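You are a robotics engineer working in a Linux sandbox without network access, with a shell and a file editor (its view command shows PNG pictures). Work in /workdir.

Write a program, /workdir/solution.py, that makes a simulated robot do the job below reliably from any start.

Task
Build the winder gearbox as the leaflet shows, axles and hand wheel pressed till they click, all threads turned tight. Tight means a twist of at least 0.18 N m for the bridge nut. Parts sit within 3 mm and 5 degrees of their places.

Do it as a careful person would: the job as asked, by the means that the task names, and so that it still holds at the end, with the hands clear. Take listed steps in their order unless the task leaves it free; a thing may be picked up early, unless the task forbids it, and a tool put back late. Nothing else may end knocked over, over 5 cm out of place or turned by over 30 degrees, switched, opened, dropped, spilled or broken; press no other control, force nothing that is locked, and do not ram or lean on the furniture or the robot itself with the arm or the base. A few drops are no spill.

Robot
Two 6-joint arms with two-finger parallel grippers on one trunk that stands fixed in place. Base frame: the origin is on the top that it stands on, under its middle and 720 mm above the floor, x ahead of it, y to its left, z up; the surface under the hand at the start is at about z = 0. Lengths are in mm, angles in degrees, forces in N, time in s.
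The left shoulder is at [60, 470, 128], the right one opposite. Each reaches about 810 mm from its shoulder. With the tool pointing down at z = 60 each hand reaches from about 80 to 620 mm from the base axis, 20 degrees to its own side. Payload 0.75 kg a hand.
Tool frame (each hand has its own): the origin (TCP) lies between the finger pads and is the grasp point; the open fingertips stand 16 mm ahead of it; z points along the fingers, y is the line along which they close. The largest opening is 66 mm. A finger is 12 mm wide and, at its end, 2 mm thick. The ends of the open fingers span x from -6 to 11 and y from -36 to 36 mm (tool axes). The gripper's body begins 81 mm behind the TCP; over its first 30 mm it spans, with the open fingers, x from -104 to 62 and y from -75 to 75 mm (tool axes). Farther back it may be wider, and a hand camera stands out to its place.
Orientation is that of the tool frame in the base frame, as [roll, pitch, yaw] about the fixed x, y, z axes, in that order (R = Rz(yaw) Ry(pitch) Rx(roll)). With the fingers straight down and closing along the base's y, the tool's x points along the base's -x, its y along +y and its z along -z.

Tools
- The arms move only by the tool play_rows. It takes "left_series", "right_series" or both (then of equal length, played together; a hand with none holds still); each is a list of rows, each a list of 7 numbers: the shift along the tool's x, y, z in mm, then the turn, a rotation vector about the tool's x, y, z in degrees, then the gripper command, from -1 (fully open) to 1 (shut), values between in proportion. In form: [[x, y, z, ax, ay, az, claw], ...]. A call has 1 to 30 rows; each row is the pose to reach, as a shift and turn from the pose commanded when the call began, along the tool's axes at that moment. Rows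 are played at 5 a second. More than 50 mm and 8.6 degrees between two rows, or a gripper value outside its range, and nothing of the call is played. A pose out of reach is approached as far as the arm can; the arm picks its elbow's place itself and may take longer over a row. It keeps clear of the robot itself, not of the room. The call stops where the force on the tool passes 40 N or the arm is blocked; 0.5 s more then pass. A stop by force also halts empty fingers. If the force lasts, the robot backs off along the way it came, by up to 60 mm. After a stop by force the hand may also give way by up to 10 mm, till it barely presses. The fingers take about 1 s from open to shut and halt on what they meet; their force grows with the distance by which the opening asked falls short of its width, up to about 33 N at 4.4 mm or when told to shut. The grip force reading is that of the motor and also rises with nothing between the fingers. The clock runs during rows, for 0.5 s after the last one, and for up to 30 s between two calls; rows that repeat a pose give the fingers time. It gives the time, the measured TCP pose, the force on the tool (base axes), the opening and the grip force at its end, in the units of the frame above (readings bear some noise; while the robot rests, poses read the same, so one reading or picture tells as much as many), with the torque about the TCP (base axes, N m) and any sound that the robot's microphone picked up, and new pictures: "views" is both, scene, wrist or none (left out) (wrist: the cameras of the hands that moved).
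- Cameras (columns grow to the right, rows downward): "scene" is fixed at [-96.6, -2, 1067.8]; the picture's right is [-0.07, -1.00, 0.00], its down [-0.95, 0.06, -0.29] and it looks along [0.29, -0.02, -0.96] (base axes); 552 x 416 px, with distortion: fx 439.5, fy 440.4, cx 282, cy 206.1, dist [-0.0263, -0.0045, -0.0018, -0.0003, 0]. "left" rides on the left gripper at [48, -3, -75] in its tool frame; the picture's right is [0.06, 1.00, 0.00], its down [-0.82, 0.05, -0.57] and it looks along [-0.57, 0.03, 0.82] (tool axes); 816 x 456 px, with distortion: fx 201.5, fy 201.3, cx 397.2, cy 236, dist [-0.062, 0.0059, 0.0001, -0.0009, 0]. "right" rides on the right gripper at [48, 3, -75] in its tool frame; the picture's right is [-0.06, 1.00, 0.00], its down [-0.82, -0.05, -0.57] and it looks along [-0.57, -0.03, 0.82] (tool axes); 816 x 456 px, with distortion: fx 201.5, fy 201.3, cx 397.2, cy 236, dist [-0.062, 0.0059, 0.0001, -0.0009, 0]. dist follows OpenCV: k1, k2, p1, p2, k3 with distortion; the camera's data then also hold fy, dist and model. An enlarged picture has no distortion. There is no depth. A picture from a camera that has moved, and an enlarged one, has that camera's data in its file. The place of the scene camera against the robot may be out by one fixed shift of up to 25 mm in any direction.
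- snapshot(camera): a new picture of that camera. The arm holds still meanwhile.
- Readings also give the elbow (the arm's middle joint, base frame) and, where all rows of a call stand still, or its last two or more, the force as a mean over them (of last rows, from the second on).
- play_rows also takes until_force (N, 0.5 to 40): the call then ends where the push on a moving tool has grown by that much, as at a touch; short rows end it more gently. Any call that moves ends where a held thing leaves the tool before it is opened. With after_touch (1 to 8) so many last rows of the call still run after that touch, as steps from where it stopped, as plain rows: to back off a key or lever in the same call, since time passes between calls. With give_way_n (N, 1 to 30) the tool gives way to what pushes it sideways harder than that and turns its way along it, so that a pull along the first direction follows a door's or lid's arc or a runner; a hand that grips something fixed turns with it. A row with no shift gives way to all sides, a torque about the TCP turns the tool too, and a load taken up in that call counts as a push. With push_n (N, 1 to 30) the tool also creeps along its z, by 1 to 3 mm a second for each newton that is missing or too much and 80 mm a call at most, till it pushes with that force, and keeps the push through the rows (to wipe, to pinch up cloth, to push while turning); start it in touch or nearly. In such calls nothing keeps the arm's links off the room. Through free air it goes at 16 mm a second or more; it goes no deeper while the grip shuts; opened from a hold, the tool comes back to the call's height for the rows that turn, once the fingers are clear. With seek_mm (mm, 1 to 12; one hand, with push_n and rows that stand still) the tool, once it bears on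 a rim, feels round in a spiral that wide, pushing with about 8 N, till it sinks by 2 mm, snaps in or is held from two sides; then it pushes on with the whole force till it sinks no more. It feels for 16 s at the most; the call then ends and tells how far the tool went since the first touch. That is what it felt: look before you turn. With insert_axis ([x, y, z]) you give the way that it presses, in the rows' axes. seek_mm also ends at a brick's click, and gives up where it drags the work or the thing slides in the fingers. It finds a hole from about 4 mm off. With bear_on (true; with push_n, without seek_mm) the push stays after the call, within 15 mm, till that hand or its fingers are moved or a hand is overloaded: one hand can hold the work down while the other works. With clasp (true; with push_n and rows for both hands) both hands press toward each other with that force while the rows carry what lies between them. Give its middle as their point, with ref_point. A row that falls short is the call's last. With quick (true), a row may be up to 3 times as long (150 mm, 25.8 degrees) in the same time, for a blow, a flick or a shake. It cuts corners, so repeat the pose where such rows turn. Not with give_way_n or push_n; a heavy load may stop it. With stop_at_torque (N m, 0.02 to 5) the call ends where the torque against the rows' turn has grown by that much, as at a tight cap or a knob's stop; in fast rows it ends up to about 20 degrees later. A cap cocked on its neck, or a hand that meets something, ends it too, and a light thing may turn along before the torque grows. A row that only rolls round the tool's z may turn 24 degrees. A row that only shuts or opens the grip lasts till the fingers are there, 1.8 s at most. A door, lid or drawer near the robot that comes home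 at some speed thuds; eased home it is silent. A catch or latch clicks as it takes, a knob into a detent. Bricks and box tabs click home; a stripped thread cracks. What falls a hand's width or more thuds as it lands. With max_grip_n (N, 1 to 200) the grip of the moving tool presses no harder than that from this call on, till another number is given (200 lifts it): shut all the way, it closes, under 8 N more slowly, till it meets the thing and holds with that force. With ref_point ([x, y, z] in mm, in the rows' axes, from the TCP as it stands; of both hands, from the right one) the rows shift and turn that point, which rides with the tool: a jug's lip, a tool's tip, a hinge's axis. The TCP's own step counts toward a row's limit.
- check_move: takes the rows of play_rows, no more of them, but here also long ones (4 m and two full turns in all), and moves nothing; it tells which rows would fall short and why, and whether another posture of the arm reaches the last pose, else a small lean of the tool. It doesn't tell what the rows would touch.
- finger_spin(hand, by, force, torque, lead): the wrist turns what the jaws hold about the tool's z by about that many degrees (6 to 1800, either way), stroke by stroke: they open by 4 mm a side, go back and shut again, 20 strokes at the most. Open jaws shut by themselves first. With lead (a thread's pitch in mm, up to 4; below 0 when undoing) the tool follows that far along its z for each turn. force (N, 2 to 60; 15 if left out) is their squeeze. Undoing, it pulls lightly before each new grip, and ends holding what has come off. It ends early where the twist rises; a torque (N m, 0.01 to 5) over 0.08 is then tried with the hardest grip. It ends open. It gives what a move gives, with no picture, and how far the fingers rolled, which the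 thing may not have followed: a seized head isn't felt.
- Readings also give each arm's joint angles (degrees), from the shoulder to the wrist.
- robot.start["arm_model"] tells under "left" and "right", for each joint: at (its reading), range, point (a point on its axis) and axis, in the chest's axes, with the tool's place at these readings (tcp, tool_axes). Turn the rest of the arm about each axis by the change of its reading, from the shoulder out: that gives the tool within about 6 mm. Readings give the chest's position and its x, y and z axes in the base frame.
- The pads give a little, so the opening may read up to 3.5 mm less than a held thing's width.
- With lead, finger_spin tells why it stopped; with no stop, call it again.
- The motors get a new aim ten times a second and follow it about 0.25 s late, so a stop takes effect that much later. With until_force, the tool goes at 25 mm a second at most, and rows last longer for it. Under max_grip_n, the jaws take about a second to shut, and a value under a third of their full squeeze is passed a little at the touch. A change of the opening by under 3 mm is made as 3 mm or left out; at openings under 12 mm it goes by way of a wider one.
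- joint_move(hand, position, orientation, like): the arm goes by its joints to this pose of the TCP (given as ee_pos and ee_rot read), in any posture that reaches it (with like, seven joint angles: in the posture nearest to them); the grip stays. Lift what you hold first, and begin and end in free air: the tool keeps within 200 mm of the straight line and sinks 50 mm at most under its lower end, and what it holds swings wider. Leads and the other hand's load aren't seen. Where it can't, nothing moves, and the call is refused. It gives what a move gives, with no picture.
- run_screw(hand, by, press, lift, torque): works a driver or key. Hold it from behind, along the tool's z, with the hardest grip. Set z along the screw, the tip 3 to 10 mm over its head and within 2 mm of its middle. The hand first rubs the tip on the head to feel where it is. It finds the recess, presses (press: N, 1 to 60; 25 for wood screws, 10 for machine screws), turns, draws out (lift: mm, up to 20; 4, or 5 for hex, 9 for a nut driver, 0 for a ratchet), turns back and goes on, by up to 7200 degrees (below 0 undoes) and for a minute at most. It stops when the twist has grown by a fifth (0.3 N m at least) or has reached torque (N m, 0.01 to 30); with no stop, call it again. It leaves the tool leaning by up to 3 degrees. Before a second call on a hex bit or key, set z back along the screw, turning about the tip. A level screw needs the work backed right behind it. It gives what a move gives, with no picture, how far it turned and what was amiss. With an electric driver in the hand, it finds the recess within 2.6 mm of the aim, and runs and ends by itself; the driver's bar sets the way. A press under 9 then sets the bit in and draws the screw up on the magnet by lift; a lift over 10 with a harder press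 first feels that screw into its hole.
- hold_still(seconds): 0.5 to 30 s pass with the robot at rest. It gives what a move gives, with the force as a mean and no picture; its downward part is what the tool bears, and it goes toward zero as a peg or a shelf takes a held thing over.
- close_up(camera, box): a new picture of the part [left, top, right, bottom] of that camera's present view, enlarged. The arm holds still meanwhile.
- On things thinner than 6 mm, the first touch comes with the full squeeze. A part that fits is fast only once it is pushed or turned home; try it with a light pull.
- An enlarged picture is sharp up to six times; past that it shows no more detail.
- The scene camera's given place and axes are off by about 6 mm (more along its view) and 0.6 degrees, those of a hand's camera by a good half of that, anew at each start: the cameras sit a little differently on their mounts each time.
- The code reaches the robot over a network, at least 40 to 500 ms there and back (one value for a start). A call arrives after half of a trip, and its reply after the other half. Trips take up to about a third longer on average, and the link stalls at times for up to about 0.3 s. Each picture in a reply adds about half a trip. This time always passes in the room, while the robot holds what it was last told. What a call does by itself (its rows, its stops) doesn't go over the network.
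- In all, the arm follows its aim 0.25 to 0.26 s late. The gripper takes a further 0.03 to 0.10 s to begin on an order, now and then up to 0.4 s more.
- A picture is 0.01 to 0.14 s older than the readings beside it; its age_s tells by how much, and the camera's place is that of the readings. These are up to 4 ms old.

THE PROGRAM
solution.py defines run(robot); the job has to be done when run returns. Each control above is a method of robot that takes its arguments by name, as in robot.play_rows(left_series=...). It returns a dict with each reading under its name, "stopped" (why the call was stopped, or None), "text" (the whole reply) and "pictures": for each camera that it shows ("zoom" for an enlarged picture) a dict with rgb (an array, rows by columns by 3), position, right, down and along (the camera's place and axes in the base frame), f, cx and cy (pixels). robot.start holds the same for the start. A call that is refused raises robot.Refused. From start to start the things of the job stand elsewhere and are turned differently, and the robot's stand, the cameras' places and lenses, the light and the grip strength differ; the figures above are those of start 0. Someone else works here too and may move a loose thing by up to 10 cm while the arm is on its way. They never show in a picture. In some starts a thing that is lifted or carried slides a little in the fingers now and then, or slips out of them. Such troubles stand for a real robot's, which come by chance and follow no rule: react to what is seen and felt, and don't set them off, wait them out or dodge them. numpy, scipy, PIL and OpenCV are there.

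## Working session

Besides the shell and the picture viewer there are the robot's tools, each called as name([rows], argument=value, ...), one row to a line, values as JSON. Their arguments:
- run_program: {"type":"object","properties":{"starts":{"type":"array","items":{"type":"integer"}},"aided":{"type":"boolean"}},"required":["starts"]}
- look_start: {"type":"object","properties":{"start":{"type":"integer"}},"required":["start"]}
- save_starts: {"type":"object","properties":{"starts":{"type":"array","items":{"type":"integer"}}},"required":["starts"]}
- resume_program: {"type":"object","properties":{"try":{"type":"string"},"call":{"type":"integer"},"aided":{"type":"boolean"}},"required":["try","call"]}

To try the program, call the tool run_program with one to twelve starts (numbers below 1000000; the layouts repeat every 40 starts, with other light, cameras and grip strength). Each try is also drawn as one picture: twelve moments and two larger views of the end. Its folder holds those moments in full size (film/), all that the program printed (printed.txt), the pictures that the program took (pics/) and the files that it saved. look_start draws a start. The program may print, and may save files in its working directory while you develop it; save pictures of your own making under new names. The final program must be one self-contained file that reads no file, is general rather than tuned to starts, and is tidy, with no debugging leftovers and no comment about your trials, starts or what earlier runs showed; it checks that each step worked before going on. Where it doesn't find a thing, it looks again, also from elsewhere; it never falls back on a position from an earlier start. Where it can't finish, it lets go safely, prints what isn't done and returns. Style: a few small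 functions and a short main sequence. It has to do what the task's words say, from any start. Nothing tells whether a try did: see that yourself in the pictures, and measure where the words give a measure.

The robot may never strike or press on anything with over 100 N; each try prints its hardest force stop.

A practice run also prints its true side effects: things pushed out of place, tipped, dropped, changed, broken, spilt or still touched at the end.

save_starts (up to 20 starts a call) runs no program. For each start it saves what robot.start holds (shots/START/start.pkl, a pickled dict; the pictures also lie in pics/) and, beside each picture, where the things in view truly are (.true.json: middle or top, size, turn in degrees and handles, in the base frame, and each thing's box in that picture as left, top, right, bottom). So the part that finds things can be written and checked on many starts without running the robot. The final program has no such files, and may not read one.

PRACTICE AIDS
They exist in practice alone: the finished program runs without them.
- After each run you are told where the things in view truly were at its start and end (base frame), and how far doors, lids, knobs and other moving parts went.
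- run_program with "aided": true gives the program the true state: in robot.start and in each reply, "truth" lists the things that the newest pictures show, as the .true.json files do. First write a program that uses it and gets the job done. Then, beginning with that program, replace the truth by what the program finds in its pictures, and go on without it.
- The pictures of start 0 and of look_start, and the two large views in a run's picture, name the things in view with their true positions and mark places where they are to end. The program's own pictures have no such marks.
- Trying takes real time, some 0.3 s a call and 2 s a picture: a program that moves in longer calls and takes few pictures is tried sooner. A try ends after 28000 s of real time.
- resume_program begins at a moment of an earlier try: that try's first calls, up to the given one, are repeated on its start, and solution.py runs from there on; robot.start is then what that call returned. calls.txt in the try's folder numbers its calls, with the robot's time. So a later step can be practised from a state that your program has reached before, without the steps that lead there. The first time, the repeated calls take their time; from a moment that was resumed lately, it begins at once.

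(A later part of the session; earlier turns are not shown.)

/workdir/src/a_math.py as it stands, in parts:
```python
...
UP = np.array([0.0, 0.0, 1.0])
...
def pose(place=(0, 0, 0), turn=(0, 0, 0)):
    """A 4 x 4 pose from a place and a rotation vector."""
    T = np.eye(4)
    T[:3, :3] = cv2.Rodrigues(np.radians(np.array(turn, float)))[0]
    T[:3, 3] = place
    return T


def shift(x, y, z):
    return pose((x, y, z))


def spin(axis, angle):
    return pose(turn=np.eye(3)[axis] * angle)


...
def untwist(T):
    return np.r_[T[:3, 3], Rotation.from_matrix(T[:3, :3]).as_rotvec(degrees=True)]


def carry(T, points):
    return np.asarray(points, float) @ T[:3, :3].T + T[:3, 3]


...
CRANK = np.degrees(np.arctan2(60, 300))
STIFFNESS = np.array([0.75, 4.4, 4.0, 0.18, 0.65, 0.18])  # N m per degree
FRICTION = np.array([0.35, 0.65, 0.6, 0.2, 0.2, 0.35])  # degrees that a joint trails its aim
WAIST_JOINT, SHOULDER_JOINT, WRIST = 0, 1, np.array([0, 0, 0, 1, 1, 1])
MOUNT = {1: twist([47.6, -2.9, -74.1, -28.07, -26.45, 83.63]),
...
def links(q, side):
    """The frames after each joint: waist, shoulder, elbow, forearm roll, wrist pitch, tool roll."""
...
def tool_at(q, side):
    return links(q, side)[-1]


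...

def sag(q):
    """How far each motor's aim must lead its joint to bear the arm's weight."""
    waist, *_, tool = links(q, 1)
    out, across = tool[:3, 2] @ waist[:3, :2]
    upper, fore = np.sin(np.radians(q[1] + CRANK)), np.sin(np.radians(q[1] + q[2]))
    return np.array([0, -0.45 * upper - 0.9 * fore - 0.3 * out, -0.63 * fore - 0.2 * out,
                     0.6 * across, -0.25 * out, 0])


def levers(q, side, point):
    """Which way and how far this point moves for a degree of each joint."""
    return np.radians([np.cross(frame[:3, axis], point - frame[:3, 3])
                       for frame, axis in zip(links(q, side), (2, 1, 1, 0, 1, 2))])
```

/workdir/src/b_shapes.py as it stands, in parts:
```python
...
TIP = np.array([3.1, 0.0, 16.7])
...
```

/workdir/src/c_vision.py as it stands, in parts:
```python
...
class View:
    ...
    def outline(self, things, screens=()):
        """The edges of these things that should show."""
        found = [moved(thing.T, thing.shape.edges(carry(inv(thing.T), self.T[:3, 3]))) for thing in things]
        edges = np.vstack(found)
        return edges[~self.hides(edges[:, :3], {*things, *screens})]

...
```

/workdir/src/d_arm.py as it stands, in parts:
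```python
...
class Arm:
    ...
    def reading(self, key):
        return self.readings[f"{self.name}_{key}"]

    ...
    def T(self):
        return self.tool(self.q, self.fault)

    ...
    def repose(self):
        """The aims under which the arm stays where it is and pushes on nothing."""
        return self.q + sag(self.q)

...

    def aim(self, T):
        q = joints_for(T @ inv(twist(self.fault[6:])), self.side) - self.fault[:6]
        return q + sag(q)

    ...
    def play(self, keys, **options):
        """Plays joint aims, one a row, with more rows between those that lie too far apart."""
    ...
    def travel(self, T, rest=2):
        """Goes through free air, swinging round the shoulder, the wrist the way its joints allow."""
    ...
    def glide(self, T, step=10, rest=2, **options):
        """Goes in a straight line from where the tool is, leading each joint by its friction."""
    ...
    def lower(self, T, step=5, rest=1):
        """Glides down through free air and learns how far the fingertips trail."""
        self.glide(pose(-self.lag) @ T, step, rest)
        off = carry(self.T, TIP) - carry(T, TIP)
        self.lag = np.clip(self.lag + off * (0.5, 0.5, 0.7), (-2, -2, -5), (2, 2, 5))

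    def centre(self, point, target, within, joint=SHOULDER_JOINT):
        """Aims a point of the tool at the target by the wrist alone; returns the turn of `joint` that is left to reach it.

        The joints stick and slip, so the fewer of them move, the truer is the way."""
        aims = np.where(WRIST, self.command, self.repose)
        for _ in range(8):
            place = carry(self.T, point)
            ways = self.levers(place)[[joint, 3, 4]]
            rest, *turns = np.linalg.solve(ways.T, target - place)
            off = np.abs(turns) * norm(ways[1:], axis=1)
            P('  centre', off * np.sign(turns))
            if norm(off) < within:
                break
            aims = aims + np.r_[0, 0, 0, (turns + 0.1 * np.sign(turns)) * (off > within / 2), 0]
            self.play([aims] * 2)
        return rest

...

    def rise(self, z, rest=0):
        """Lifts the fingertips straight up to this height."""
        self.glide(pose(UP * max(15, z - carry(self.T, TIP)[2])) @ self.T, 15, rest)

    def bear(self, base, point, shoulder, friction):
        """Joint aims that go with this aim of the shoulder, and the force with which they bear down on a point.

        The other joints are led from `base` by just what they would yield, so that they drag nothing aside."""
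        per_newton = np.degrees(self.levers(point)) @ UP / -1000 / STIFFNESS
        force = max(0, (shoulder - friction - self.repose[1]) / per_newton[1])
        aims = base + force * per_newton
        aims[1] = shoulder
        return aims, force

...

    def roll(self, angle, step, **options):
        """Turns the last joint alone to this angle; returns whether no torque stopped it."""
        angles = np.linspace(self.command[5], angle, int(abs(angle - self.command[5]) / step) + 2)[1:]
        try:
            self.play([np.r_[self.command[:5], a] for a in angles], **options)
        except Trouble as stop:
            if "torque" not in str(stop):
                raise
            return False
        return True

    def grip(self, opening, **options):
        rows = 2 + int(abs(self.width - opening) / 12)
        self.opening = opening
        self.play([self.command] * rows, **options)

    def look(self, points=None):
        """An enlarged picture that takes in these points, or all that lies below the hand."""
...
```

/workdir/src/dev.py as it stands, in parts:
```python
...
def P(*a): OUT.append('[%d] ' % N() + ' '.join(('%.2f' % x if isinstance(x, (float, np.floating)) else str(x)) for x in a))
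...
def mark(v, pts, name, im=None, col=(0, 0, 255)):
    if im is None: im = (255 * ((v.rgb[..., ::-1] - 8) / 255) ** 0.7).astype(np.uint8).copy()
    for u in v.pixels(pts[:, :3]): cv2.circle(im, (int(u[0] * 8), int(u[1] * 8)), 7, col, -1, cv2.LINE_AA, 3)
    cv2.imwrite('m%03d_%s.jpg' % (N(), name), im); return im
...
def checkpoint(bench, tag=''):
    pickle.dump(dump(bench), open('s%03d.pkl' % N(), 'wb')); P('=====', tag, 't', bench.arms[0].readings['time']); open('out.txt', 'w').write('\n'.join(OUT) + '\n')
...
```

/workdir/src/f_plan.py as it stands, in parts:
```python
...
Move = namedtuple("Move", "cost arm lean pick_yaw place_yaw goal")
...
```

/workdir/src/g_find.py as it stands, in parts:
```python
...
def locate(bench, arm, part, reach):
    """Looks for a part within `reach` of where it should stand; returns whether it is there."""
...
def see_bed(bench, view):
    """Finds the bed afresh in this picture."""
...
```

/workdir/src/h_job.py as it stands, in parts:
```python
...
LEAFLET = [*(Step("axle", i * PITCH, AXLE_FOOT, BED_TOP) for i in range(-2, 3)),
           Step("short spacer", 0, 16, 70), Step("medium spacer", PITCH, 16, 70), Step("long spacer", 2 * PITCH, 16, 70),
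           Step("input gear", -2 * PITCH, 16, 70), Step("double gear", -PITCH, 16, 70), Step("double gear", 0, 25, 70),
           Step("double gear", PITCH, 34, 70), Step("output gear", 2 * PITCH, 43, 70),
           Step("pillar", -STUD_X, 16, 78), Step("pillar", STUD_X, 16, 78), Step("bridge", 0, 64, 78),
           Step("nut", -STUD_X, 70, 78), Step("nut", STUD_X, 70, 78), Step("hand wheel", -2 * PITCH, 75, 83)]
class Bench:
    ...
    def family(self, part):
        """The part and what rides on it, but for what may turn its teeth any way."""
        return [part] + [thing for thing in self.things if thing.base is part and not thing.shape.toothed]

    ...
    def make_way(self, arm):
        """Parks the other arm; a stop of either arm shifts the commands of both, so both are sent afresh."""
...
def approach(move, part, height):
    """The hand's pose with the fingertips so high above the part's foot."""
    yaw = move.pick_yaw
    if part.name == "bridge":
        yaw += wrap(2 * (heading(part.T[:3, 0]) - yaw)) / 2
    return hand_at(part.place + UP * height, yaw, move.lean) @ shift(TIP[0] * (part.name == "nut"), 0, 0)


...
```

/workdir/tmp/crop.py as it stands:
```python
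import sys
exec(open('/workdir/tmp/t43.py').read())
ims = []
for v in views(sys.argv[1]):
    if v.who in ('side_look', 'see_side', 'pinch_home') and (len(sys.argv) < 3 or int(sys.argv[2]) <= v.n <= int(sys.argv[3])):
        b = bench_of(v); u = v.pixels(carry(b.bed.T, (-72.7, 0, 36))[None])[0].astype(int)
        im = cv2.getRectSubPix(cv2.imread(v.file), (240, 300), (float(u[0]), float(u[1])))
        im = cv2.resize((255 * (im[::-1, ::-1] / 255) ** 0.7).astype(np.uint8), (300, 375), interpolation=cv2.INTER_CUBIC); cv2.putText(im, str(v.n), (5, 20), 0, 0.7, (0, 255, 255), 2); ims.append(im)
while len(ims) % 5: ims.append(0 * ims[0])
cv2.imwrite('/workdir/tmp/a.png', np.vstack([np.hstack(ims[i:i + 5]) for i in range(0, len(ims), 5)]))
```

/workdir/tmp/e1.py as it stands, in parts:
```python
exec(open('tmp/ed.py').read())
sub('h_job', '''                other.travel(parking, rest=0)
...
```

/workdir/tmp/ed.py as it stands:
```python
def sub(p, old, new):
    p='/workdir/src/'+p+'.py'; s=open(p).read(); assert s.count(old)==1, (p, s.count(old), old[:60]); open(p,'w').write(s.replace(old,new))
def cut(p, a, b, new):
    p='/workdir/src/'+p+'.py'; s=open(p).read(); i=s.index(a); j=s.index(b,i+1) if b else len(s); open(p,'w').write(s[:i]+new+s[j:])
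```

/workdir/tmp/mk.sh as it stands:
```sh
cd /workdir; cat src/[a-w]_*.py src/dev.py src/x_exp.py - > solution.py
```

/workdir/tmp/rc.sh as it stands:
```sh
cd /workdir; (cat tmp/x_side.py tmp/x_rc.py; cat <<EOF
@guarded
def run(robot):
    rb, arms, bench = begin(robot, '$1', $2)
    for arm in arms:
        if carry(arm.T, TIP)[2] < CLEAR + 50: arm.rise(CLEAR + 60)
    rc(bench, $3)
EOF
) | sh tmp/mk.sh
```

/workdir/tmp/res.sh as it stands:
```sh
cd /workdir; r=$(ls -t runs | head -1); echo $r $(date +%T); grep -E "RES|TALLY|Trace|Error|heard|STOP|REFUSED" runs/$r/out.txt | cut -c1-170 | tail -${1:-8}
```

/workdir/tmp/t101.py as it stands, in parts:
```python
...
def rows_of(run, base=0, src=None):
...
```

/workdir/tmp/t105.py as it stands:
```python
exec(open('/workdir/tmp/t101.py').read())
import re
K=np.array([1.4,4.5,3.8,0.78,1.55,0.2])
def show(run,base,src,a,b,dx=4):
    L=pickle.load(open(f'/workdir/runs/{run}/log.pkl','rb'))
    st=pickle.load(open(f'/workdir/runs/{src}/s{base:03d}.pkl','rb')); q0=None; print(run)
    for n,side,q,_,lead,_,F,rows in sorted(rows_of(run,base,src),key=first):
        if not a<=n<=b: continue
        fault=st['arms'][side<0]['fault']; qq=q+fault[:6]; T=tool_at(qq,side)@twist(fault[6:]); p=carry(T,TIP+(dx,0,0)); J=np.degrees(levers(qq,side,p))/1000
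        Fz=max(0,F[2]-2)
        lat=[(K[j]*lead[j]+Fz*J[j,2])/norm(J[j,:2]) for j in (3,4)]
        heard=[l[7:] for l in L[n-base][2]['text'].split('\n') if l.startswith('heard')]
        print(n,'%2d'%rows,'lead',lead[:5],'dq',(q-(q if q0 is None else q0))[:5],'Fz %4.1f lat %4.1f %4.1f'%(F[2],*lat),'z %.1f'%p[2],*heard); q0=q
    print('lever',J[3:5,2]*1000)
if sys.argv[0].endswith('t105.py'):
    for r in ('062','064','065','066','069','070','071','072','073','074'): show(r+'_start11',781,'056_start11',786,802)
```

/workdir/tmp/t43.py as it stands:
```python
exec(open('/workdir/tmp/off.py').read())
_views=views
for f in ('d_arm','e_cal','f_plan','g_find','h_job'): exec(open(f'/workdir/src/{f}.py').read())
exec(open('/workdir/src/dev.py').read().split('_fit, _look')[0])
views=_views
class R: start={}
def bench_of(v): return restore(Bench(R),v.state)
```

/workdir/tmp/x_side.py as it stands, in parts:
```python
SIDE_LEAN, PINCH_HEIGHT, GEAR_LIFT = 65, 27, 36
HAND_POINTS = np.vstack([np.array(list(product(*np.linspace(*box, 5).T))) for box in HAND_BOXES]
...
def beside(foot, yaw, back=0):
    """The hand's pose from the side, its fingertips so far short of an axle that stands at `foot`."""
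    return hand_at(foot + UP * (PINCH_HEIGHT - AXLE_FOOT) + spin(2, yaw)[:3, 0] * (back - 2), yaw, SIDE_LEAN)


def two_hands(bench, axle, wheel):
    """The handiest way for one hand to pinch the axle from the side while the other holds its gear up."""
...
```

```bash
cd /workdir && cp -r src old/src_v9a && cat tmp/ed.py && python3 - <<'EOF'
exec(open('tmp/ed.py').read())
sub('a_math', "STIFFNESS = np.array([0.75, 4.4, 4.0, 0.18, 0.65, 0.18])", "STIFFNESS = np.array([1.4, 4.5, 3.8, 0.78, 1.55, 0.2])")
sub('a_math', "WAIST_JOINT, SHOULDER_JOINT, WRIST = 0, 1, np.array([0, 0, 0, 1, 1, 1])", "WRIST, SHOULDER_ALONE = np.array([0, 0, 0, 1, 1, 1]), np.eye(6)[1]")
cut('d_arm', "    def centre(self", "    def rise(self", '''    def centre(self, point, target, within, way=None):
        """Aims a point of the tool at the target by the wrist alone; returns how far it then has to go along `way`.

        The joints stick and slip, so the fewer of them move, the truer is the way: by default that of the shoulder."""
        aims = np.where(WRIST, self.command, self.repose)
        for _ in range(8):
            place = carry(self.T, point)
            levers = self.levers(place)
            rest, *turns = np.linalg.solve(np.c_[levers[1] if way is None else way, levers[3], levers[4]], target - place)
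            off = np.abs(turns) * norm(levers[3:5], axis=1)
            P('  centre', off * np.sign(turns))
            if norm(off) < within:
                break
            aims = aims + np.r_[0, 0, 0, (turns + 0.1 * np.sign(turns)) * (off > within / 2), 0]
            self.play([aims] * 2)
        return rest

    def dip(self, point, target, depth):
        """Lowers a point of the tool so far past the target by the shoulder alone."""
        turn = self.centre(point, target, 0.6) + depth / norm(self.levers(target)[1])
        leads = np.sign(turn) * np.r_[0, np.linspace(0.4, FRICTION[1] + abs(turn), 7)]
        self.play([self.repose + lead * SHOULDER_ALONE for lead in leads])

''')
cut('d_arm', "    def bear(self", "    def roll(self", '''    def leads(self, point, force):
        """How far each joint yields to a force on this point, so how far its aim must lead to push with that force."""
        return np.degrees(self.levers(point)) @ force / 1000 / STIFFNESS

    def click(self, point, most):
        """Bears down ever harder till it snaps; returns False if nothing was there to bear on.

        The shoulder does the work; the other joints are led by just what they yield, so that they drag nothing aside."""
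        force, base, floor = 0, self.repose, carry(self.T, TIP)[2] - 8
        shoulder = max(self.command[1], base[1] + FRICTION[1])
        while not self.snapped and force < most and self.reading("ft_force")[2] < 33:
            if carry(self.T, TIP)[2] < floor:
                return False
            shoulder += 0.35
            per_newton = self.leads(point, -UP)
            force = max(0, (shoulder - FRICTION[1] - self.repose[1]) / per_newton[1])
            q0 = self.q
            self.play([np.where(SHOULDER_ALONE, shoulder, base + force * per_newton)] * 3)
            P('  bear', force, self.q - q0, self.reading('ft_force'), self.reading('moment'), carry(self.T, TIP) - point)
        P('click', self.snapped, force, self.reading('ft_force'), carry(self.T, TIP) - point)
        return True

    def ease(self, point):
        """Takes the load off all joints at once and lifts, so that the fingertips have no time to drag."""
        aims = self.repose + self.leads(point, 10 * UP)
        self.play([aims, aims - 2 * SHOULDER_ALONE])

    def push(self, force, point):
        """Bears down on a point harder by this force."""
        lead = self.leads(point, -force * UP)
        self.play([self.command + lead * share for share in (0.5, 1, 1, 1)])

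''')
EOF
cat > tmp/x_rc.py <<'EOF'
def side_look(bench, arm, axle, tag=''):
    v = arm.look(carry(bench.bed.T, [(axle.step.x + x, 0, z) for x in (-70, 120) for z in (-15, 75)]))
    see_bed(bench, v); mark(v, v.outline(bench.family(bench.bed), bench.things), 'side')
    P('RES side', tag, 'tip', carry(inv(axle.T), carry(arm.T, TIP)) + (0, 0, 6), 'y axis z', np.degrees(arm.T[2, 1]), 'w', arm.width, arm.clicks, arm.pops)
    return v
def reach_in(bench, arm, axle, yaw, backs):
    for back in backs:
        arm.glide(beside(axle.place, yaw, back), 4, rest=2)
        side_look(bench, arm, axle, 'in %d' % back)
        arm.centre(TIP, carry(beside(axle.place, yaw, back), TIP), 0.6, spin(2, yaw)[:3, 0])
def rc(bench, grip_n=5):
    axle, gear, wheel = (next(t for t in bench.things if t.step == LEAFLET[i]) for i in (0, 8, -1))
    c, arm, yaw, lifter, turn, lean, *_ = two_hands(bench, axle, wheel); P('RES', c, arm.name, yaw, turn, lean)
    bench.make_way(arm); arm.opening = 13
    arm.travel(pose(UP * 100) @ beside(axle.place, yaw, 35), rest=0)
    arm.glide(pose(UP * 40) @ beside(axle.place, yaw, 35), 15, rest=4); side_look(bench, arm, axle)
    arm.glide(pose(UP * 5) @ beside(axle.place, yaw, 35), rest=4); side_look(bench, arm, axle)
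    seen = bench.bed.T
    move = Move(0, lifter, lean, turn, turn, None); lifter.opening = 54
    lifter.travel(approach(move, wheel, 35), rest=4)
    for reach, height, step in ((8, 23, 8), (3, 7, 5)):
        P('RES locate', locate(bench, lifter, wheel, reach), wheel.at[:3, 3])
        lifter.lower(approach(move, wheel, height), step, rest=3)
    lifter.grip(0, max_grip_n=grip_n); T0 = lifter.T
    P('RES gripped', lifter.width, carry(inv(wheel.T), carry(lifter.T, TIP)))
    lifter.glide(pose(UP * GEAR_LIFT) @ T0, step=3)
    lifter.play([lifter.repose])
    P('RES lifted', lifter.width, untwist(lifter.T @ inv(T0))[3:], carry(lifter.T, TIP) - carry(T0, TIP), lifter.reading('ft_force'))
    up = (carry(lifter.T, TIP) - carry(T0, TIP))[2]
    wheel.at = shift(wheel.step.x, 0, wheel.step.z + up); gear.at = shift(0, 0, up) @ gear.at
    bench.bed.T = seen
    reach_in(bench, arm, axle, yaw, (20, 8, -2))
    lifter.grip(54, max_grip_n=200); lifter.rise(190)
    side_look(bench, arm, axle, 'let go')
    checkpoint(bench, 'under')
    rounds(bench, arm, axle, yaw)
def rounds(bench, arm, axle, yaw, N=3, grip=200):
    arm.snapped = False; out = spin(2, yaw)[:3, 0]
    where = lambda: (carry(arm.T, TIP) - axle.place) @ spin(2, yaw)[:3, :3] + (0, 0, 6)
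    for n in range(N):
        if n: reach_in(bench, arm, axle, yaw, (-2,))
        arm.grip(0, max_grip_n=grip); side_look(bench, arm, axle, 'shut')
        base, q0, z0 = arm.repose, arm.q, where()[2]
        for s in (0, 3, 0, -3, 0):
            arm.play([base + arm.leads(carry(arm.T, TIP), -3 * UP + s * out)] * 3)
            P('RES sweep', s, arm.q - q0, where())
        side_look(bench, arm, axle, 'swept')
        for F in (6, 9, 12, 15, 18, 21, 24, 27):
            if arm.snapped or where()[2] < z0 - 5: break
            arm.play([base + arm.leads(carry(arm.T, TIP), -F * UP)] * 3)
            P('RES', F, arm.q - q0, where(), arm.reading('ft_force'), arm.reading('moment'))
        side_look(bench, arm, axle, 'pushed')
        arm.play([arm.repose] * 3); P('RES eased', arm.clicks, arm.pops)
        arm.grip(13); side_look(bench, arm, axle, 'open')
        if arm.snapped: break
    arm.glide(beside(axle.place, yaw, 35), 4); side_look(bench, arm, axle, 'out')
EOF
sed -i 's/PINCH_HEIGHT, GEAR_LIFT = 65, 27, 36/PINCH_HEIGHT, GEAR_LIFT = 65, 29, 37/' tmp/x_side.py; sh tmp/rc.sh 075_start11 826 3
```

```text
def sub(p, old, new):
    p='/workdir/src/'+p+'.py'; s=open(p).read(); assert s.count(old)==1, (p, s.count(old), old[:60]); open(p,'w').write(s.replace(old,new))
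def cut(p, a, b, new):
    p='/workdir/src/'+p+'.py'; s=open(p).read(); i=s.index(a); j=s.index(b,i+1) if b else len(s); open(p,'w').write(s[:i]+new+s[j:])
```

resume_program(try="075_start11", call=826)

```text
start 11: the program ran to its end; ended at 2153 s after 106 calls; force stops 0; side effects: gb gear0 is still touched; picture: runs/080_start11/film.png
truly, at the start (base frame, mm): gearbox bed middle [259.0, 16.0, 39.0], turned -95.0 degrees; short spacer middle [131.0, 115.0, 4.0], turned 46.0 degrees; medium spacer middle [124.0, 254.0, 9.0], turned -97.0 degrees; long spacer middle [166.0, 318.0, 13.0], turned -7.0 degrees; input gear middle [272.0, -182.0, 34.0], turned 105.0 degrees; double gear middle [193.0, -171.0, 9.0], turned -115.0 degrees; double gear middle [292.0, -497.0, 9.0], turned 39.0 degrees; double gear middle [98.0, -216.0, 9.0], turned -129.0 degrees; output gear middle [368.0, -351.0, 10.0], turned -104.0 degrees; pillar middle [224.0, 257.0, 24.0], turned -29.0 degrees; pillar middle [176.0, 257.0, 24.0], turned 68.0 degrees; gearbox bridge middle [355.0, -43.0, 15.0], turned -97.0 degrees; gear axle middle [348.0, 328.0, 38.0], turned -71.0 degrees; gear axle middle [360.0, 292.0, 38.0], turned -71.0 degrees; gear axle middle [373.0, 256.0, 38.0], turned -71.0 degrees; gear axle middle [385.0, 220.0, 38.0], turned -71.0 degrees
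truly, at the end (base frame, mm): gearbox bed middle [243.0, 17.0, 39.0], turned -87.0 degrees; short spacer middle [243.0, 18.0, 20.0], turned 39.0 degrees; medium spacer middle [244.0, -19.0, 25.0], turned -105.0 degrees; input gear middle [238.0, 92.0, 69.0], turned 95.0 degrees; double gear middle [241.0, 54.0, 25.0], turned -86.0 degrees; double gear middle [245.0, -19.0, 42.0], turned 108.0 degrees; double gear middle [243.0, 17.0, 33.0], turned -118.0 degrees; output gear middle [246.0, -55.0, 53.0], turned -125.0 degrees; pillar middle [237.0, 132.0, 40.0], turned 68.0 degrees; gearbox bridge middle [243.0, 18.0, 67.0], turned -87.0 degrees; gear axle middle [245.0, -19.0, 38.0], turned -70.0 degrees; gear axle middle [243.0, 17.0, 38.0], turned 33.0 degrees; gear axle middle [241.0, 54.0, 38.0], turned 25.0 degrees; gear axle middle [238.0, 91.0, 45.0], turned 106.0 degrees; bridge nut middle [249.0, -97.0, 77.0], turned -20.0 degrees; bridge nut middle [237.0, 132.0, 77.0], turned -163.0 degrees
```

```bash
cd /workdir && sh tmp/res.sh 70; python3 tmp/crop.py 080_start11
```

```text
080_start11 01:34:25
[827] RES 3.85 left -195.15 300 30
[831] RES side  tip [ 0.72 33.07 68.19] y axis z 0.18 w 12.90 4 3
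[833] RES side  tip [ 2.74 33.29 32.83] y axis z 0.34 w 12.90 4 3
[836] RES locate True [-73.25   1.25  74.57]
[838] RES locate True [-73.52   1.38  74.68]
[840] RES gripped 41.70 [-0.56  1.31  5.09]
[842] RES lifted 40.30 [-0.19  0.19 -0.29] [ 1.14 -0.51 35.65] [-4.3, -6.9, -3.9]
[844] RES side in 20 tip [-2.21 17.21 28.83] y axis z -0.34 w 12.90 4 3
[853] RES side in 8 tip [-3.67  5.91 27.52] y axis z -0.01 w 12.90 4 3
[858] RES side in -2 tip [-2.05 -2.18 27.61] y axis z 0.14 w 13.30 4 3
[868] RES side let go tip [ 0.17 -2.07 29.02] y axis z 0.15 w 12.90 4 3
[870] RES side shut tip [-1.13 -1.91 29.24] y axis z 0.18 w 10.00 4 3
[871] RES sweep 0 [-0.02  0.01  0.01 -0.09 -0.44  0.01] [-1.31  1.8  27.79]
[872] RES sweep 3 [-0.12 -0.01  0.07 -0.36 -0.5  -0.03] [-0.31  1.44 27.07]
[873] RES sweep 0 [-0.09  0.09  0.11  0.07 -0.47 -0.44] [-0.73  1.95 26.99]
[874] RES sweep -3 [ 0.12  0.07  0.15  0.09 -0.47 -0.43] [-1.83  0.67 26.99]
[875] RES sweep 0 [ 0.12  0.08  0.13 -0.08 -0.61 -0.18] [-1.55  0.64 26.37]
[876] RES side swept tip [-0.82 -1.45 26.4 ] y axis z 0.05 w 10.00 4 3
[877] RES 6 [ 0.09  0.15  0.15 -0.11 -0.67 -0.28] [-1.23  0.71 25.58] [-0.1, 1.5, 2.5] [0.08, -0.17, 0.0]
[878] RES 9 [ 0.1   0.33  0.12 -0.45 -1.02 -0.26] [-0.47  0.46 22.92] [1.6, 1.2, 3.7] [-0.12, -0.08, -0.09]
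[879] RES side pushed tip [-0.51 -0.28 22.89] y axis z 0.04 w 10.00 4 3
[880] RES eased 4 3
[882] RES side open tip [-1.46  0.1  22.2 ] y axis z 0.11 w 12.90 4 3
[884] RES side in -2 tip [-1.3  -2.17 25.94] y axis z -0.14 w 13.30 4 3
[893] RES side shut tip [-0.19 -2.34 28.92] y axis z 0.24 w 10.50 4 3
[894] RES sweep 0 [ 0.07 -0.02  0.07 -0.06 -0.44 -0.11] [-2.09  0.09 27.46]
[895] RES sweep 3 [ 0.1   0.    0.07 -0.16 -0.61 -0.06] [-1.9   0.04 26.64]
[896] RES sweep 0 [ 0.14  0.03  0.03 -0.26 -0.8   0.03] [-1.86  0.16 25.92]
[897] RES sweep -3 [ 0.15  0.02  0.05 -0.16 -0.86  0.01] [-1.92  0.37 25.92]
[898] RES sweep 0 [ 0.15  0.05  0.   -0.26 -0.81  0.04] [-1.98  0.23 25.92]
[899] RES side swept tip [-0.29 -1.73 25.99] y axis z 0.08 w 10.50 4 3
[900] RES 6 [ 0.12  0.27  0.02 -0.31 -0.79 -0.15] [-1.47 -0.29 24.27] [0.1, 2.1, 2.6] [0.13, -0.15, -0.02]
[901] RES 9 [ 0.13  0.37 -0.02 -0.62 -1.07 -0.11] [-0.87 -0.45 22.42] [0.6, -1.1, 4.1] [0.1, -0.16, -0.02]
[902] RES side pushed tip [ 0.2  -0.67 22.14] y axis z 0.11 w 10.50 4 3
[903] RES eased 4 3
[905] RES side open tip [ 3.94 -7.58 21.14] y axis z 0.26 w 12.90 4 3
[907] RES side in -2 tip [-3.22  0.9  29.07] y axis z 0.15 w 12.90 4 3
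[917] RES side shut tip [-1.32  4.14 29.82] y axis z 0.03 w 12.20 4 3
[918] RES sweep 0 [ 0.12  0.07 -0.02  0.   -0.5  -0.4 ] [ 3.97  2.1  28.09]
[919] RES sweep 3 [ 0.02  0.12  0.01 -0.2  -0.58 -0.21] [ 4.89  2.01 27.07]
[920] RES sweep 0 [ 0.08  0.2  -0.05 -0.24 -0.42 -0.23] [ 4.29  1.39 27.08]
[921] RES sweep -3 [ 0.13  0.23 -0.04  0.06 -0.58 -0.12] [ 3.97  2.16 26.89]
[922] RES sweep 0 [ 0.12  0.23 -0.03 -0.12 -0.47 -0.12] [ 4.07  1.42 26.88]
[923] RES side swept tip [-1.57  4.61 26.92] y axis z -0.03 w 12.20 4 3
[924] RES 6 [ 0.11  0.2  -0.   -0.19 -0.55 -0.12] [ 4.7   1.76 26.72] [0.1, 1.4, 2.6] [0.0, -0.14, -0.03]
[925] RES 9 [ 0.17  0.2  -0.06 -0.44 -1.03  0.16] [ 5.17  2.25 25.17] [0.3, -2.9, 3.1] [0.03, -0.17, -0.02]
[926] RES 12 [ 0.22  0.25  0.01 -0.48 -1.2   0.23] [ 5.27  1.72 24.06] [1.7, -3.3, 5.4] [-0.06, -0.14, 0.08]
[927] RES side pushed tip [-1.61  5.56 23.75] y axis z 0.10 w 12.20 4 3
[928] RES eased 4 3
[930] RES side open tip [ 1.15  1.73 22.97] y axis z 0.14 w 18.40 4 3
[932] RES side out tip [-1.87 16.75 29.61] y axis z -0.20 w 18.40 4 3
```

View /workdir/tmp/a.png

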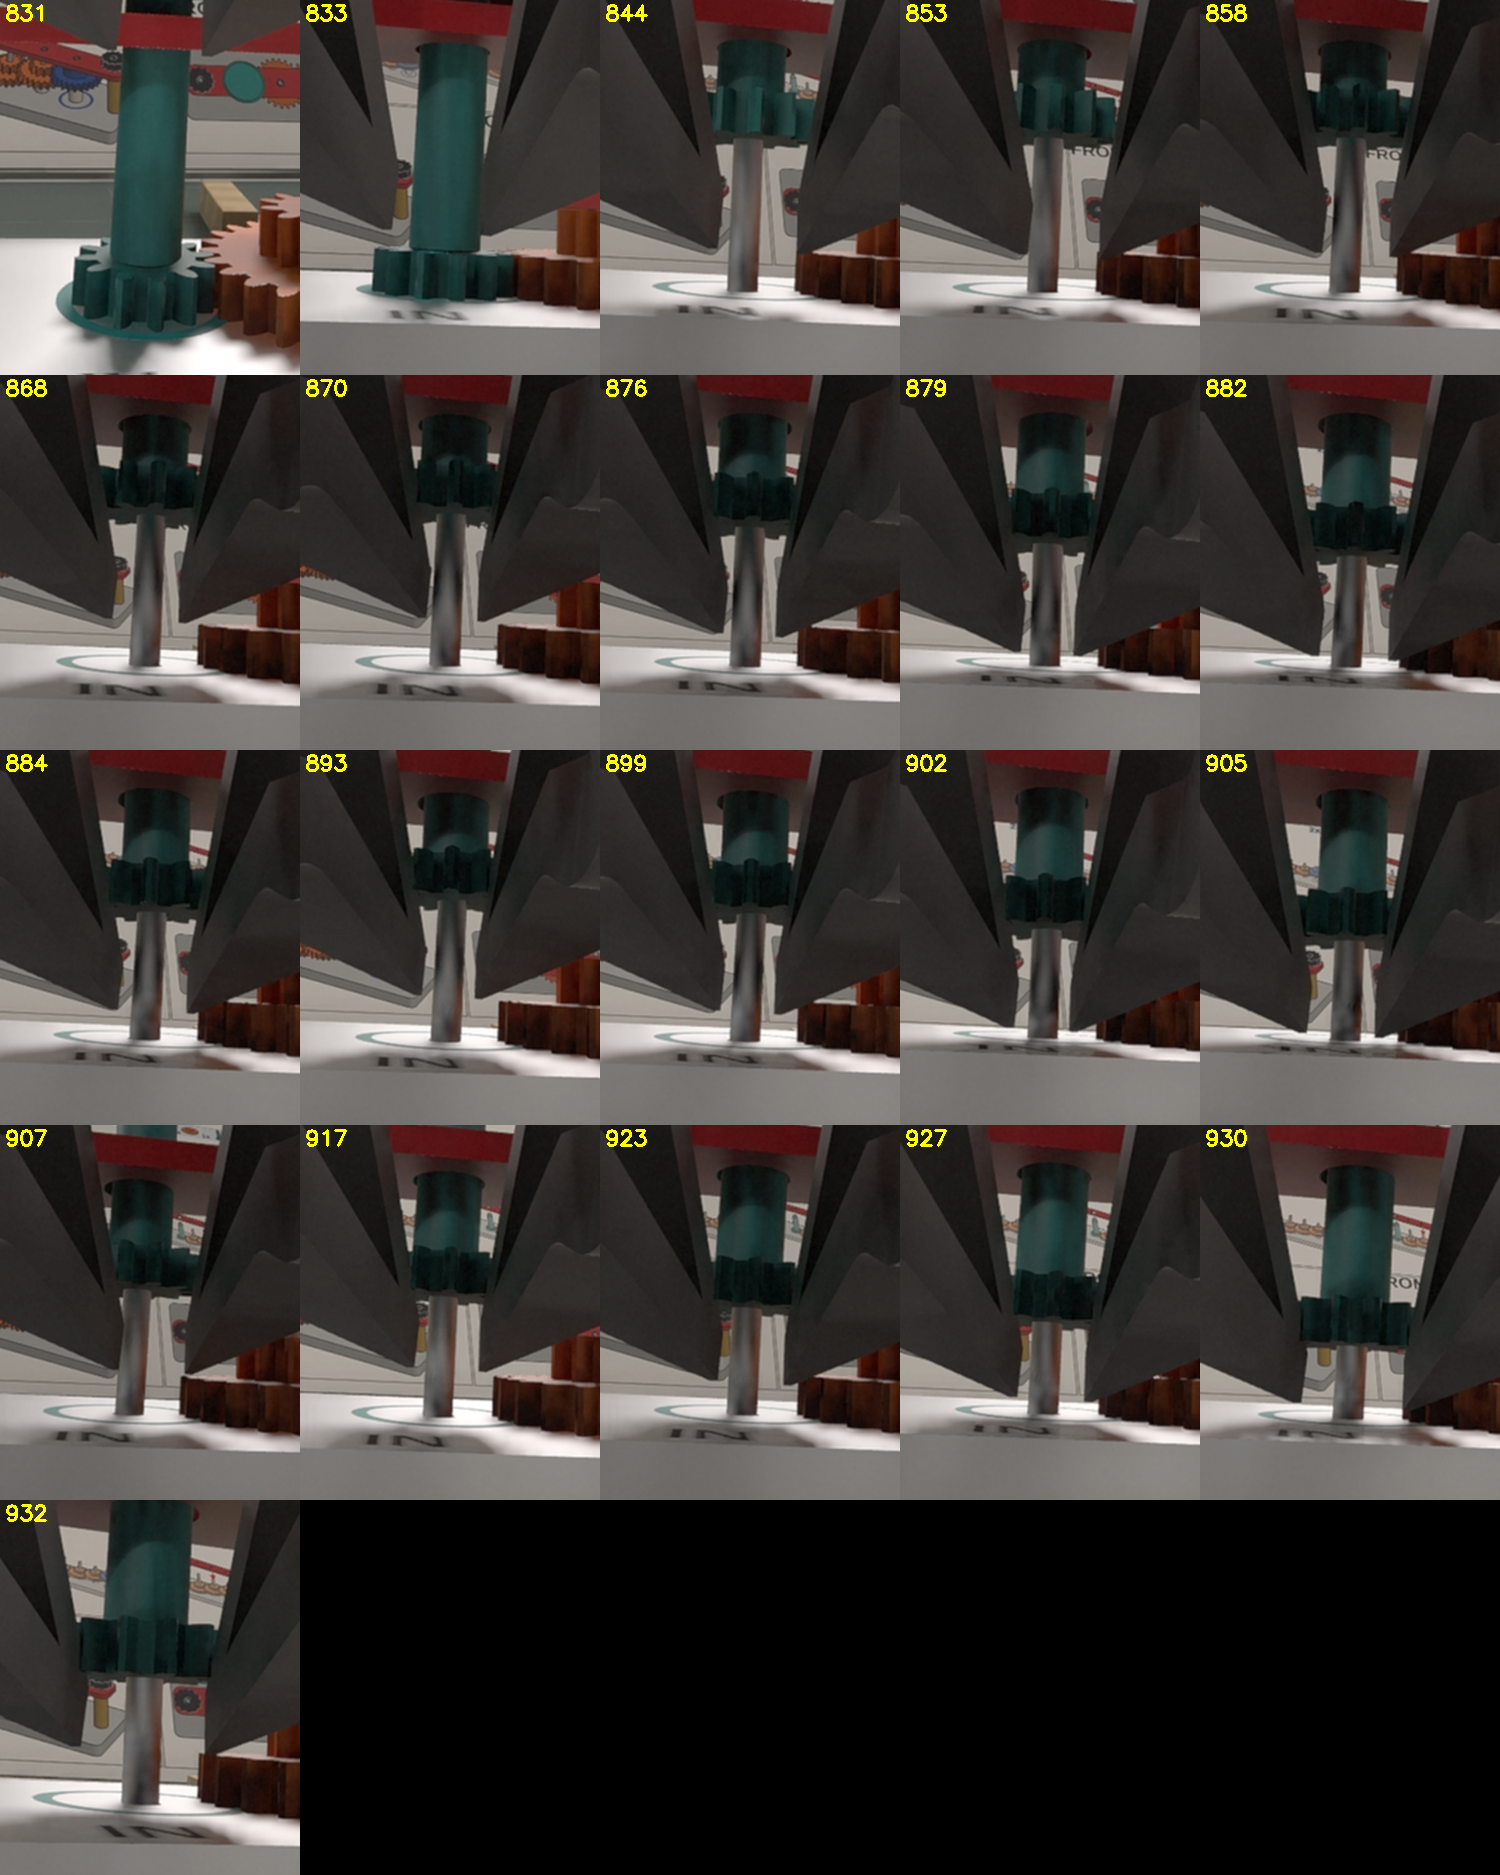

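```bash
cd /workdir && grep centre runs/080_start11/out.txt | head -24; cat > tmp/t106.py <<'EOF'
exec(open('/workdir/tmp/t105.py').read())
show(sys.argv[1],int(sys.argv[2]),sys.argv[3],int(sys.argv[4]),int(sys.argv[5]),0)
EOF
python3 tmp/t106.py 080_start11 826 075_start11 828 880 | cut -c1-140
```

```text
[844]   centre [-2.57  1.97]
[845]   centre [-2.06  0.48]
[846]   centre [ 1.19 -0.69]
[847]   centre [ 0.9  -0.76]
[848]   centre [-0.46  0.78]
[849]   centre [-0.58  0.74]
[850]   centre [-0.2  -1.79]
[851]   centre [0.19 0.2 ]
[853]   centre [-2.32  3.65]
[854]   centre [-1.47 -0.32]
[855]   centre [-0.09  0.68]
[856]   centre [-0.14  0.57]
[858]   centre [-0.66  2.4 ]
[859]   centre [-0.81  1.68]
[860]   centre [-0.72  0.36]
[861]   centre [-0.73 -0.07]
[862]   centre [-0.02 -1.12]
[863]   centre [ 0.14 -1.24]
[864]   centre [1.03 0.79]
[865]   centre [ 0.26 -0.21]
[884]   centre [1.02 3.47]
[885]   centre [-0.94  0.49]
[886]   centre [-1.07  0.41]
[887]   centre [ 0.87 -0.67]
080_start11
828 30 lead [ -0.23  -0.44   0.86   0.37  -0.15] dq [  0.00   0.00   0.00   0.00   0.00] Fz -1.9 lat  2.2 -1.2 z 132.5
829  4 lead [ -0.20  -0.31   0.59   0.13   0.25] dq [ -1.52  -2.22   8.35  11.34  -4.24] Fz -3.6 lat  0.8  2.1 z 129.2
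830  9 lead [ -0.13   0.52   0.65   0.10   0.02] dq [ -0.42   8.64   3.16   6.06  -1.67] Fz  3.5 lat  1.7  1.5 z 68.3
832  8 lead [ -0.17   0.55   0.37  -0.08   0.03] dq [ -0.07   5.95   0.66   3.35  -0.18] Fz  3.9 lat  0.8  2.4 z 32.7
835 28 lead [  0.13   0.49   0.13   0.15  -0.17] dq [152.11  15.29 -69.84 -61.76   7.79] Fz -3.3 lat  0.6 -1.3 z 115.2
837  6 lead [  0.29   0.57   1.00   0.11  -0.29] dq [  0.04   1.33   0.75   0.53  -1.65] Fz  3.9 lat  1.4 -2.5 z 99.0
839  7 lead [  0.10   0.76   0.45   0.06   0.01] dq [  0.04   0.28   2.99   0.60  -2.88] Fz  4.2 lat  1.4 -0.4 z 80.9
840  6 lead [  0.08   0.82   0.00  -0.20   0.47] dq [  0.02  -0.06   0.45   0.26  -0.46] Fz  5.0 lat  0.6  2.9 z 79.5
841 15 lead [  0.15  -0.90  -0.47  -0.26   0.04] dq [ -0.15  -0.93  -5.14  -1.06   5.64] Fz -6.2 lat -1.1  0.3 z 114.7
842  1 lead [ -0.02   0.09  -0.08   0.05   0.09] dq [  0.02  -0.09   0.08  -0.05  -0.09] Fz -3.9 lat  0.2  0.7 z 115.1
843  7 lead [  0.11   0.73  -0.32  -0.11   0.54] dq [-149.32 -14.63  69.28  63.87 -10.29] Fz  3.6 lat  0.4  7.4 z 28.7
845  2 lead [ -0.01  -0.05   0.06  -0.81   0.69] dq [  0.01   0.05  -0.06  -0.20   0.47] Fz -1.6 lat -4.0  7.4 z 29.5
846  2 lead [ -0.02  -0.09   0.06  -0.61   0.58] dq [  0.02   0.03  -0.01  -0.94   0.34] Fz -1.1 lat -3.0  6.2 z 28.7
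847  2 lead [ -0.02  -0.09   0.14  -0.06   0.27] dq [ -0.01   0.01  -0.08  -0.08   0.03] Fz  0.3 lat -0.3  2.8 z 28.9
848  2 lead [ -0.05  -0.07   0.20   0.02   0.42] dq [  0.03  -0.01  -0.06   0.30  -0.46] Fz  0.2 lat  0.1  4.4 z 28.5
849  2 lead [ -0.05  -0.10   0.30  -0.11   0.68] dq [  0.00   0.03  -0.09  -0.12   0.05] Fz -1.3 lat -0.5  7.1 z 28.6
850  2 lead [ -0.08  -0.05   0.16  -0.50   0.41] dq [  0.04  -0.06   0.13   0.12   0.56] Fz  0.5 lat -2.5  4.3 z 30.2
851  2 lead [ -0.08  -0.01   0.23  -0.18   0.40] dq [ -0.01  -0.03  -0.07  -0.33  -0.57] Fz -2.2 lat -0.9  4.2 z 28.6
852  5 lead [  0.40   0.22  -0.09  -0.02   0.12] dq [  1.63   0.83  -0.74   2.64  -1.06] Fz  3.2 lat  0.6  2.6 z 27.2
854  2 lead [ -0.03  -0.06   0.15  -0.40   0.09] dq [  0.03   0.05  -0.15  -0.45   1.10] Fz  0.8 lat -2.0  1.0 z 29.7
855  2 lead [ -0.08   0.02   0.08  -0.60   0.31] dq [  0.05  -0.07   0.07  -0.36  -0.41] Fz -0.7 lat -3.0  3.3 z 28.3
856  2 lead [ -0.06  -0.02   0.07  -0.67   0.50] dq [ -0.02   0.03   0.01   0.07   0.09] Fz -0.6 lat -3.3  5.3 z 28.4
857  5 lead [  0.52  -0.64  -0.36   0.22   0.14] dq [  1.41   0.02  -0.18   1.65  -1.66] Fz -5.9 lat  1.1  1.5 z 27.1
859  2 lead [  0.00   0.01   0.08   0.07   0.71] dq [ -0.00  -0.01  -0.08  -0.15   0.17] Fz -2.2 lat  0.3  7.4 z 27.8
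860  2 lead [  0.10   0.04   0.10  -0.03   0.86] dq [ -0.09  -0.03  -0.02  -0.25   0.39] Fz -1.6 lat -0.2  9.1 z 28.7
861  2 lead [  0.14   0.01   0.04  -0.51   0.86] dq [ -0.04   0.03   0.06   0.15   0.20] Fz -1.6 lat -2.5  9.1 z 29.0
862  2 lead [  0.15   0.05   0.07  -0.43   0.64] dq [ -0.01  -0.05  -0.04  -0.41   0.22] Fz -2.2 lat -2.1  6.8 z 29.4
863  2 lead [  0.16   0.05   0.09  -0.33   0.19] dq [ -0.01   0.01  -0.02  -0.10   0.05] Fz -0.4 lat -1.6  2.0 z 29.4
864  2 lead [  0.17   0.00   0.09  -0.11   0.23] dq [ -0.01   0.04  -0.00  -0.22  -0.47] Fz -1.9 lat -0.6  2.4 z 27.4
865  2 lead [  0.15   0.01   0.12   0.12   0.30] dq [  0.02  -0.01  -0.03   0.19   0.24] Fz  0.8 lat  0.6  3.2 z 28.6
866  3 lead [  0.01   0.26  -0.06   0.09  -0.04] dq [146.27  13.60 -67.94 -65.42  11.12] Fz -3.3 lat  0.4 -0.3 z 116.9
867  5 lead [  0.02   1.44  -2.09  -0.16   1.21] dq [ -0.02   0.70 -15.21  -1.42  12.63] Fz -7.7 lat -0.6  9.0 z 189.9
869  3 lead [  0.17   0.03   0.12  -0.28   0.44] dq [-146.27 -14.32  83.16  67.24 -23.89] Fz  0.3 lat -1.4  4.6 z 29.0
871  3 lead [  0.02   0.26   0.17  -0.29   0.13] dq [ -0.02   0.01   0.01  -0.09  -0.44] Fz  2.7 lat -1.0  2.1 z 27.5
872  3 lead [ -0.56   0.30   0.20  -0.19   0.05] dq [ -0.10  -0.02   0.07  -0.28  -0.06] Fz  1.8 lat -0.9  0.5 z 26.8
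873  3 lead [  0.09   0.18   0.06  -0.44   0.17] dq [  0.03   0.10   0.04   0.44   0.03] Fz  1.5 lat -2.2  1.8 z 26.7
874  3 lead [  0.56   0.17  -0.07  -0.27   0.32] dq [  0.21  -0.02   0.04   0.01   0.00] Fz  0.5 lat -1.4  3.3 z 26.7
875  3 lead [ -0.12   0.19   0.04  -0.29   0.30] dq [  0.00   0.01  -0.02  -0.16  -0.14] Fz  2.3 lat -1.3  3.5 z 26.1
877  3 lead [ -0.09   0.38   0.20  -0.62   0.07] dq [ -0.03   0.07   0.02  -0.04  -0.07] Fz  2.5 lat -2.8  1.2 z 25.3
878  3 lead [ -0.10   0.47   0.41  -0.65   0.11] dq [  0.01   0.18  -0.04  -0.33  -0.34] Fz  3.7 lat -2.3  2.9 z 22.7
880  3 lead [ -0.05  -0.05   0.02  -0.28   0.40] dq [  0.05   0.05  -0.02   0.28  -0.40] Fz -0.8 lat -1.4  4.1 z 21.7
lever [ 94.37 155.64]
```

```bash
cd /workdir && cat > tmp/t107.py <<'EOF'
exec(open('/workdir/tmp/t101.py').read())
K=STIFFNESS
sets={r:rows_of(r) for r in ('052_start1','052_start3','052_start11','052_start10','052_start4')}
side=[d for r,hi in (('076_start11',850),('077_start11',850),('078_start11',856),('080_start11',868)) for d in rows_of(r,826,'075_start11') if d[0]<hi]
sets['side']=side
def feats(D):
    X=[]
    for s in (1,-1):
        E=[d for d in D if d[1]==s]
        for p,d in zip(E,E[1:]):
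            q=d[2]
            if abs(d[6][2])>7: continue
            fr=links(q,s); T=fr[-1]; wrist=fr[4][:3,3]
            lv=lambda pt:np.degrees(levers(q,s,pt))[:,2]/1000
            l0=lv(wrist); lz=lv(wrist+100*T[:3,2])-l0; lx=lv(wrist+100*T[:3,0])-l0
            X.append((q,d[3],np.clip((q-p[2])/0.5,-1,1),lz,lx,d[4]))
    return X
FS={k:feats(D) for k,D in sets.items()}
for j in (1,2,3,4,5):
    def A_of(X): return np.array([[x[3][j],x[4][j],np.sin(np.radians(x[0][1]+CRANK))*(j==1),np.sin(np.radians(x[0][1]+x[0][2]))*(j<3),x[2][j],1] for x in X]),np.array([x[1][j] for x in X])
    As=[A_of(X) for X in FS.values()]; w=[1]*5+[3]
    c=least_squares(lambda c:np.concatenate([(A@c-y)*k for (A,y),k in zip(As,w)]+[c*0.01]),np.zeros(6),loss='soft_l1',f_scale=0.2).x
    print(j,c,'mgl',c[:2]*K[j]/10,'bias',np.array([np.median(y-A@c) for A,y in As]),'old',np.array([np.median([x[5][j]-c[4]*x[2][j] for x in X]) for X in FS.values()]))
EOF
python3 tmp/t107.py
```

```text
1 [  0.80  -0.72  -0.91  -0.31   0.58  -0.14] mgl [  0.36  -0.32] bias [  0.04  -0.06   0.01  -0.02  -0.08   0.05] old [  0.14   0.12   0.13   0.13   0.08   0.02]
2 [  0.87   0.13  -0.00  -0.80   0.44   0.19] mgl [  0.33   0.05] bias [ -0.08   0.06   0.00  -0.02   0.03  -0.02] old [ -0.03   0.10   0.04   0.02   0.07   0.11]
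3 [  7.24  -0.29  -0.00  -0.00   0.03  -0.01] mgl [  0.57  -0.02] bias [  0.01   0.01  -0.01   0.02  -0.04   0.05] old [  0.00   0.01  -0.02   0.01  -0.04  -0.01]
4 [  3.19  -0.00  -0.00  -0.00   0.06   0.01] mgl [  0.49  -0.00] bias [  0.09  -0.06  -0.03   0.04  -0.02  -0.03] old [  0.10  -0.05  -0.02   0.06  -0.01   0.20]
5 [  0.00  -4.82   0.00  -0.00   0.26   0.00] mgl [  0.00  -0.10] bias [ -0.00  -0.01   0.03   0.02   0.03  -0.14] old [  0.00  -0.01   0.02   0.02   0.02  -0.15]
```

```bash
cd /workdir && python3 - <<'EOF'
exec(open('tmp/ed.py').read())
cut('a_math', "def sag(q):", None, '''def levers(q, side, point):
    """Which way and how far this point moves for a degree of each joint."""
    return np.radians([np.cross(frame[:3, axis], point - frame[:3, 3])
                       for frame, axis in zip(links(q, side), (2, 1, 1, 0, 1, 2))])


def leads(q, side, point, force):
    """How far each motor's aim must lead its joint for the arm to exert this force at this point."""
    return np.degrees(levers(q, side, point)) @ force / 1000 / STIFFNESS


def sag(q):
    """How far each motor's aim must lead its joint to bear the arm's weight."""
    upper, fore = np.sin(np.radians([q[1] + CRANK, q[1] + q[2]]))
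    hand = leads(q, 1, carry(tool_at(q, 1), -100 * UP), 5.2 * UP)
    return hand - (0, 0.1 * upper + 0.53 * fore, 0.22 * fore, 0, 0, 0)
''')
cut('d_arm', "    def leads(self", "    def click(self", '')
sub('d_arm', '''    def aim(self, T):''', '''    def leads(self, point, force):
        return leads(self.q + self.fault[:6], self.side, point, force)

    def aim(self, T):''')
EOF
cat >> tmp/t107.py <<'EOF'
print('new residuals (friction removed)')
fr=np.array([0,0.58,0.44,0.03,0.06,0.26])
for k,X in FS.items(): print(k,np.median([x[1]-sag(x[0])-fr*x[2] for x in X],axis=0),np.std([x[1]-sag(x[0])-fr*x[2] for x in X],axis=0))
EOF
python3 tmp/t107.py | tail -7; grep -n "a_math\|exec" tmp/off.py
```

```text
new residuals (friction removed)
052_start1 [  0.01   0.11  -0.03  -0.00   0.11   0.00] [  0.21   0.35   0.32   0.13   0.27   0.22]
052_start3 [ -0.01   0.09   0.10   0.01  -0.05  -0.01] [  0.23   0.31   0.26   0.16   0.22   0.23]
052_start11 [  0.00   0.12   0.04  -0.02  -0.02   0.02] [  0.21   0.34   0.34   0.15   0.27   0.24]
052_start10 [ -0.01   0.11   0.02   0.01   0.06   0.02] [  0.25   0.35   0.32   0.15   0.28   0.25]
052_start4 [  0.01   0.06   0.07  -0.04  -0.01   0.02] [  0.25   0.37   0.28   0.16   0.23   0.27]
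side [ -0.01  -0.04   0.09   0.09  -0.02  -0.15] [  0.24   0.31   0.24   0.27   0.23   0.25]
2:for f in ('a_math','b_shapes','c_vision'): exec(open(f'/workdir/src/{f}.py').read())
```

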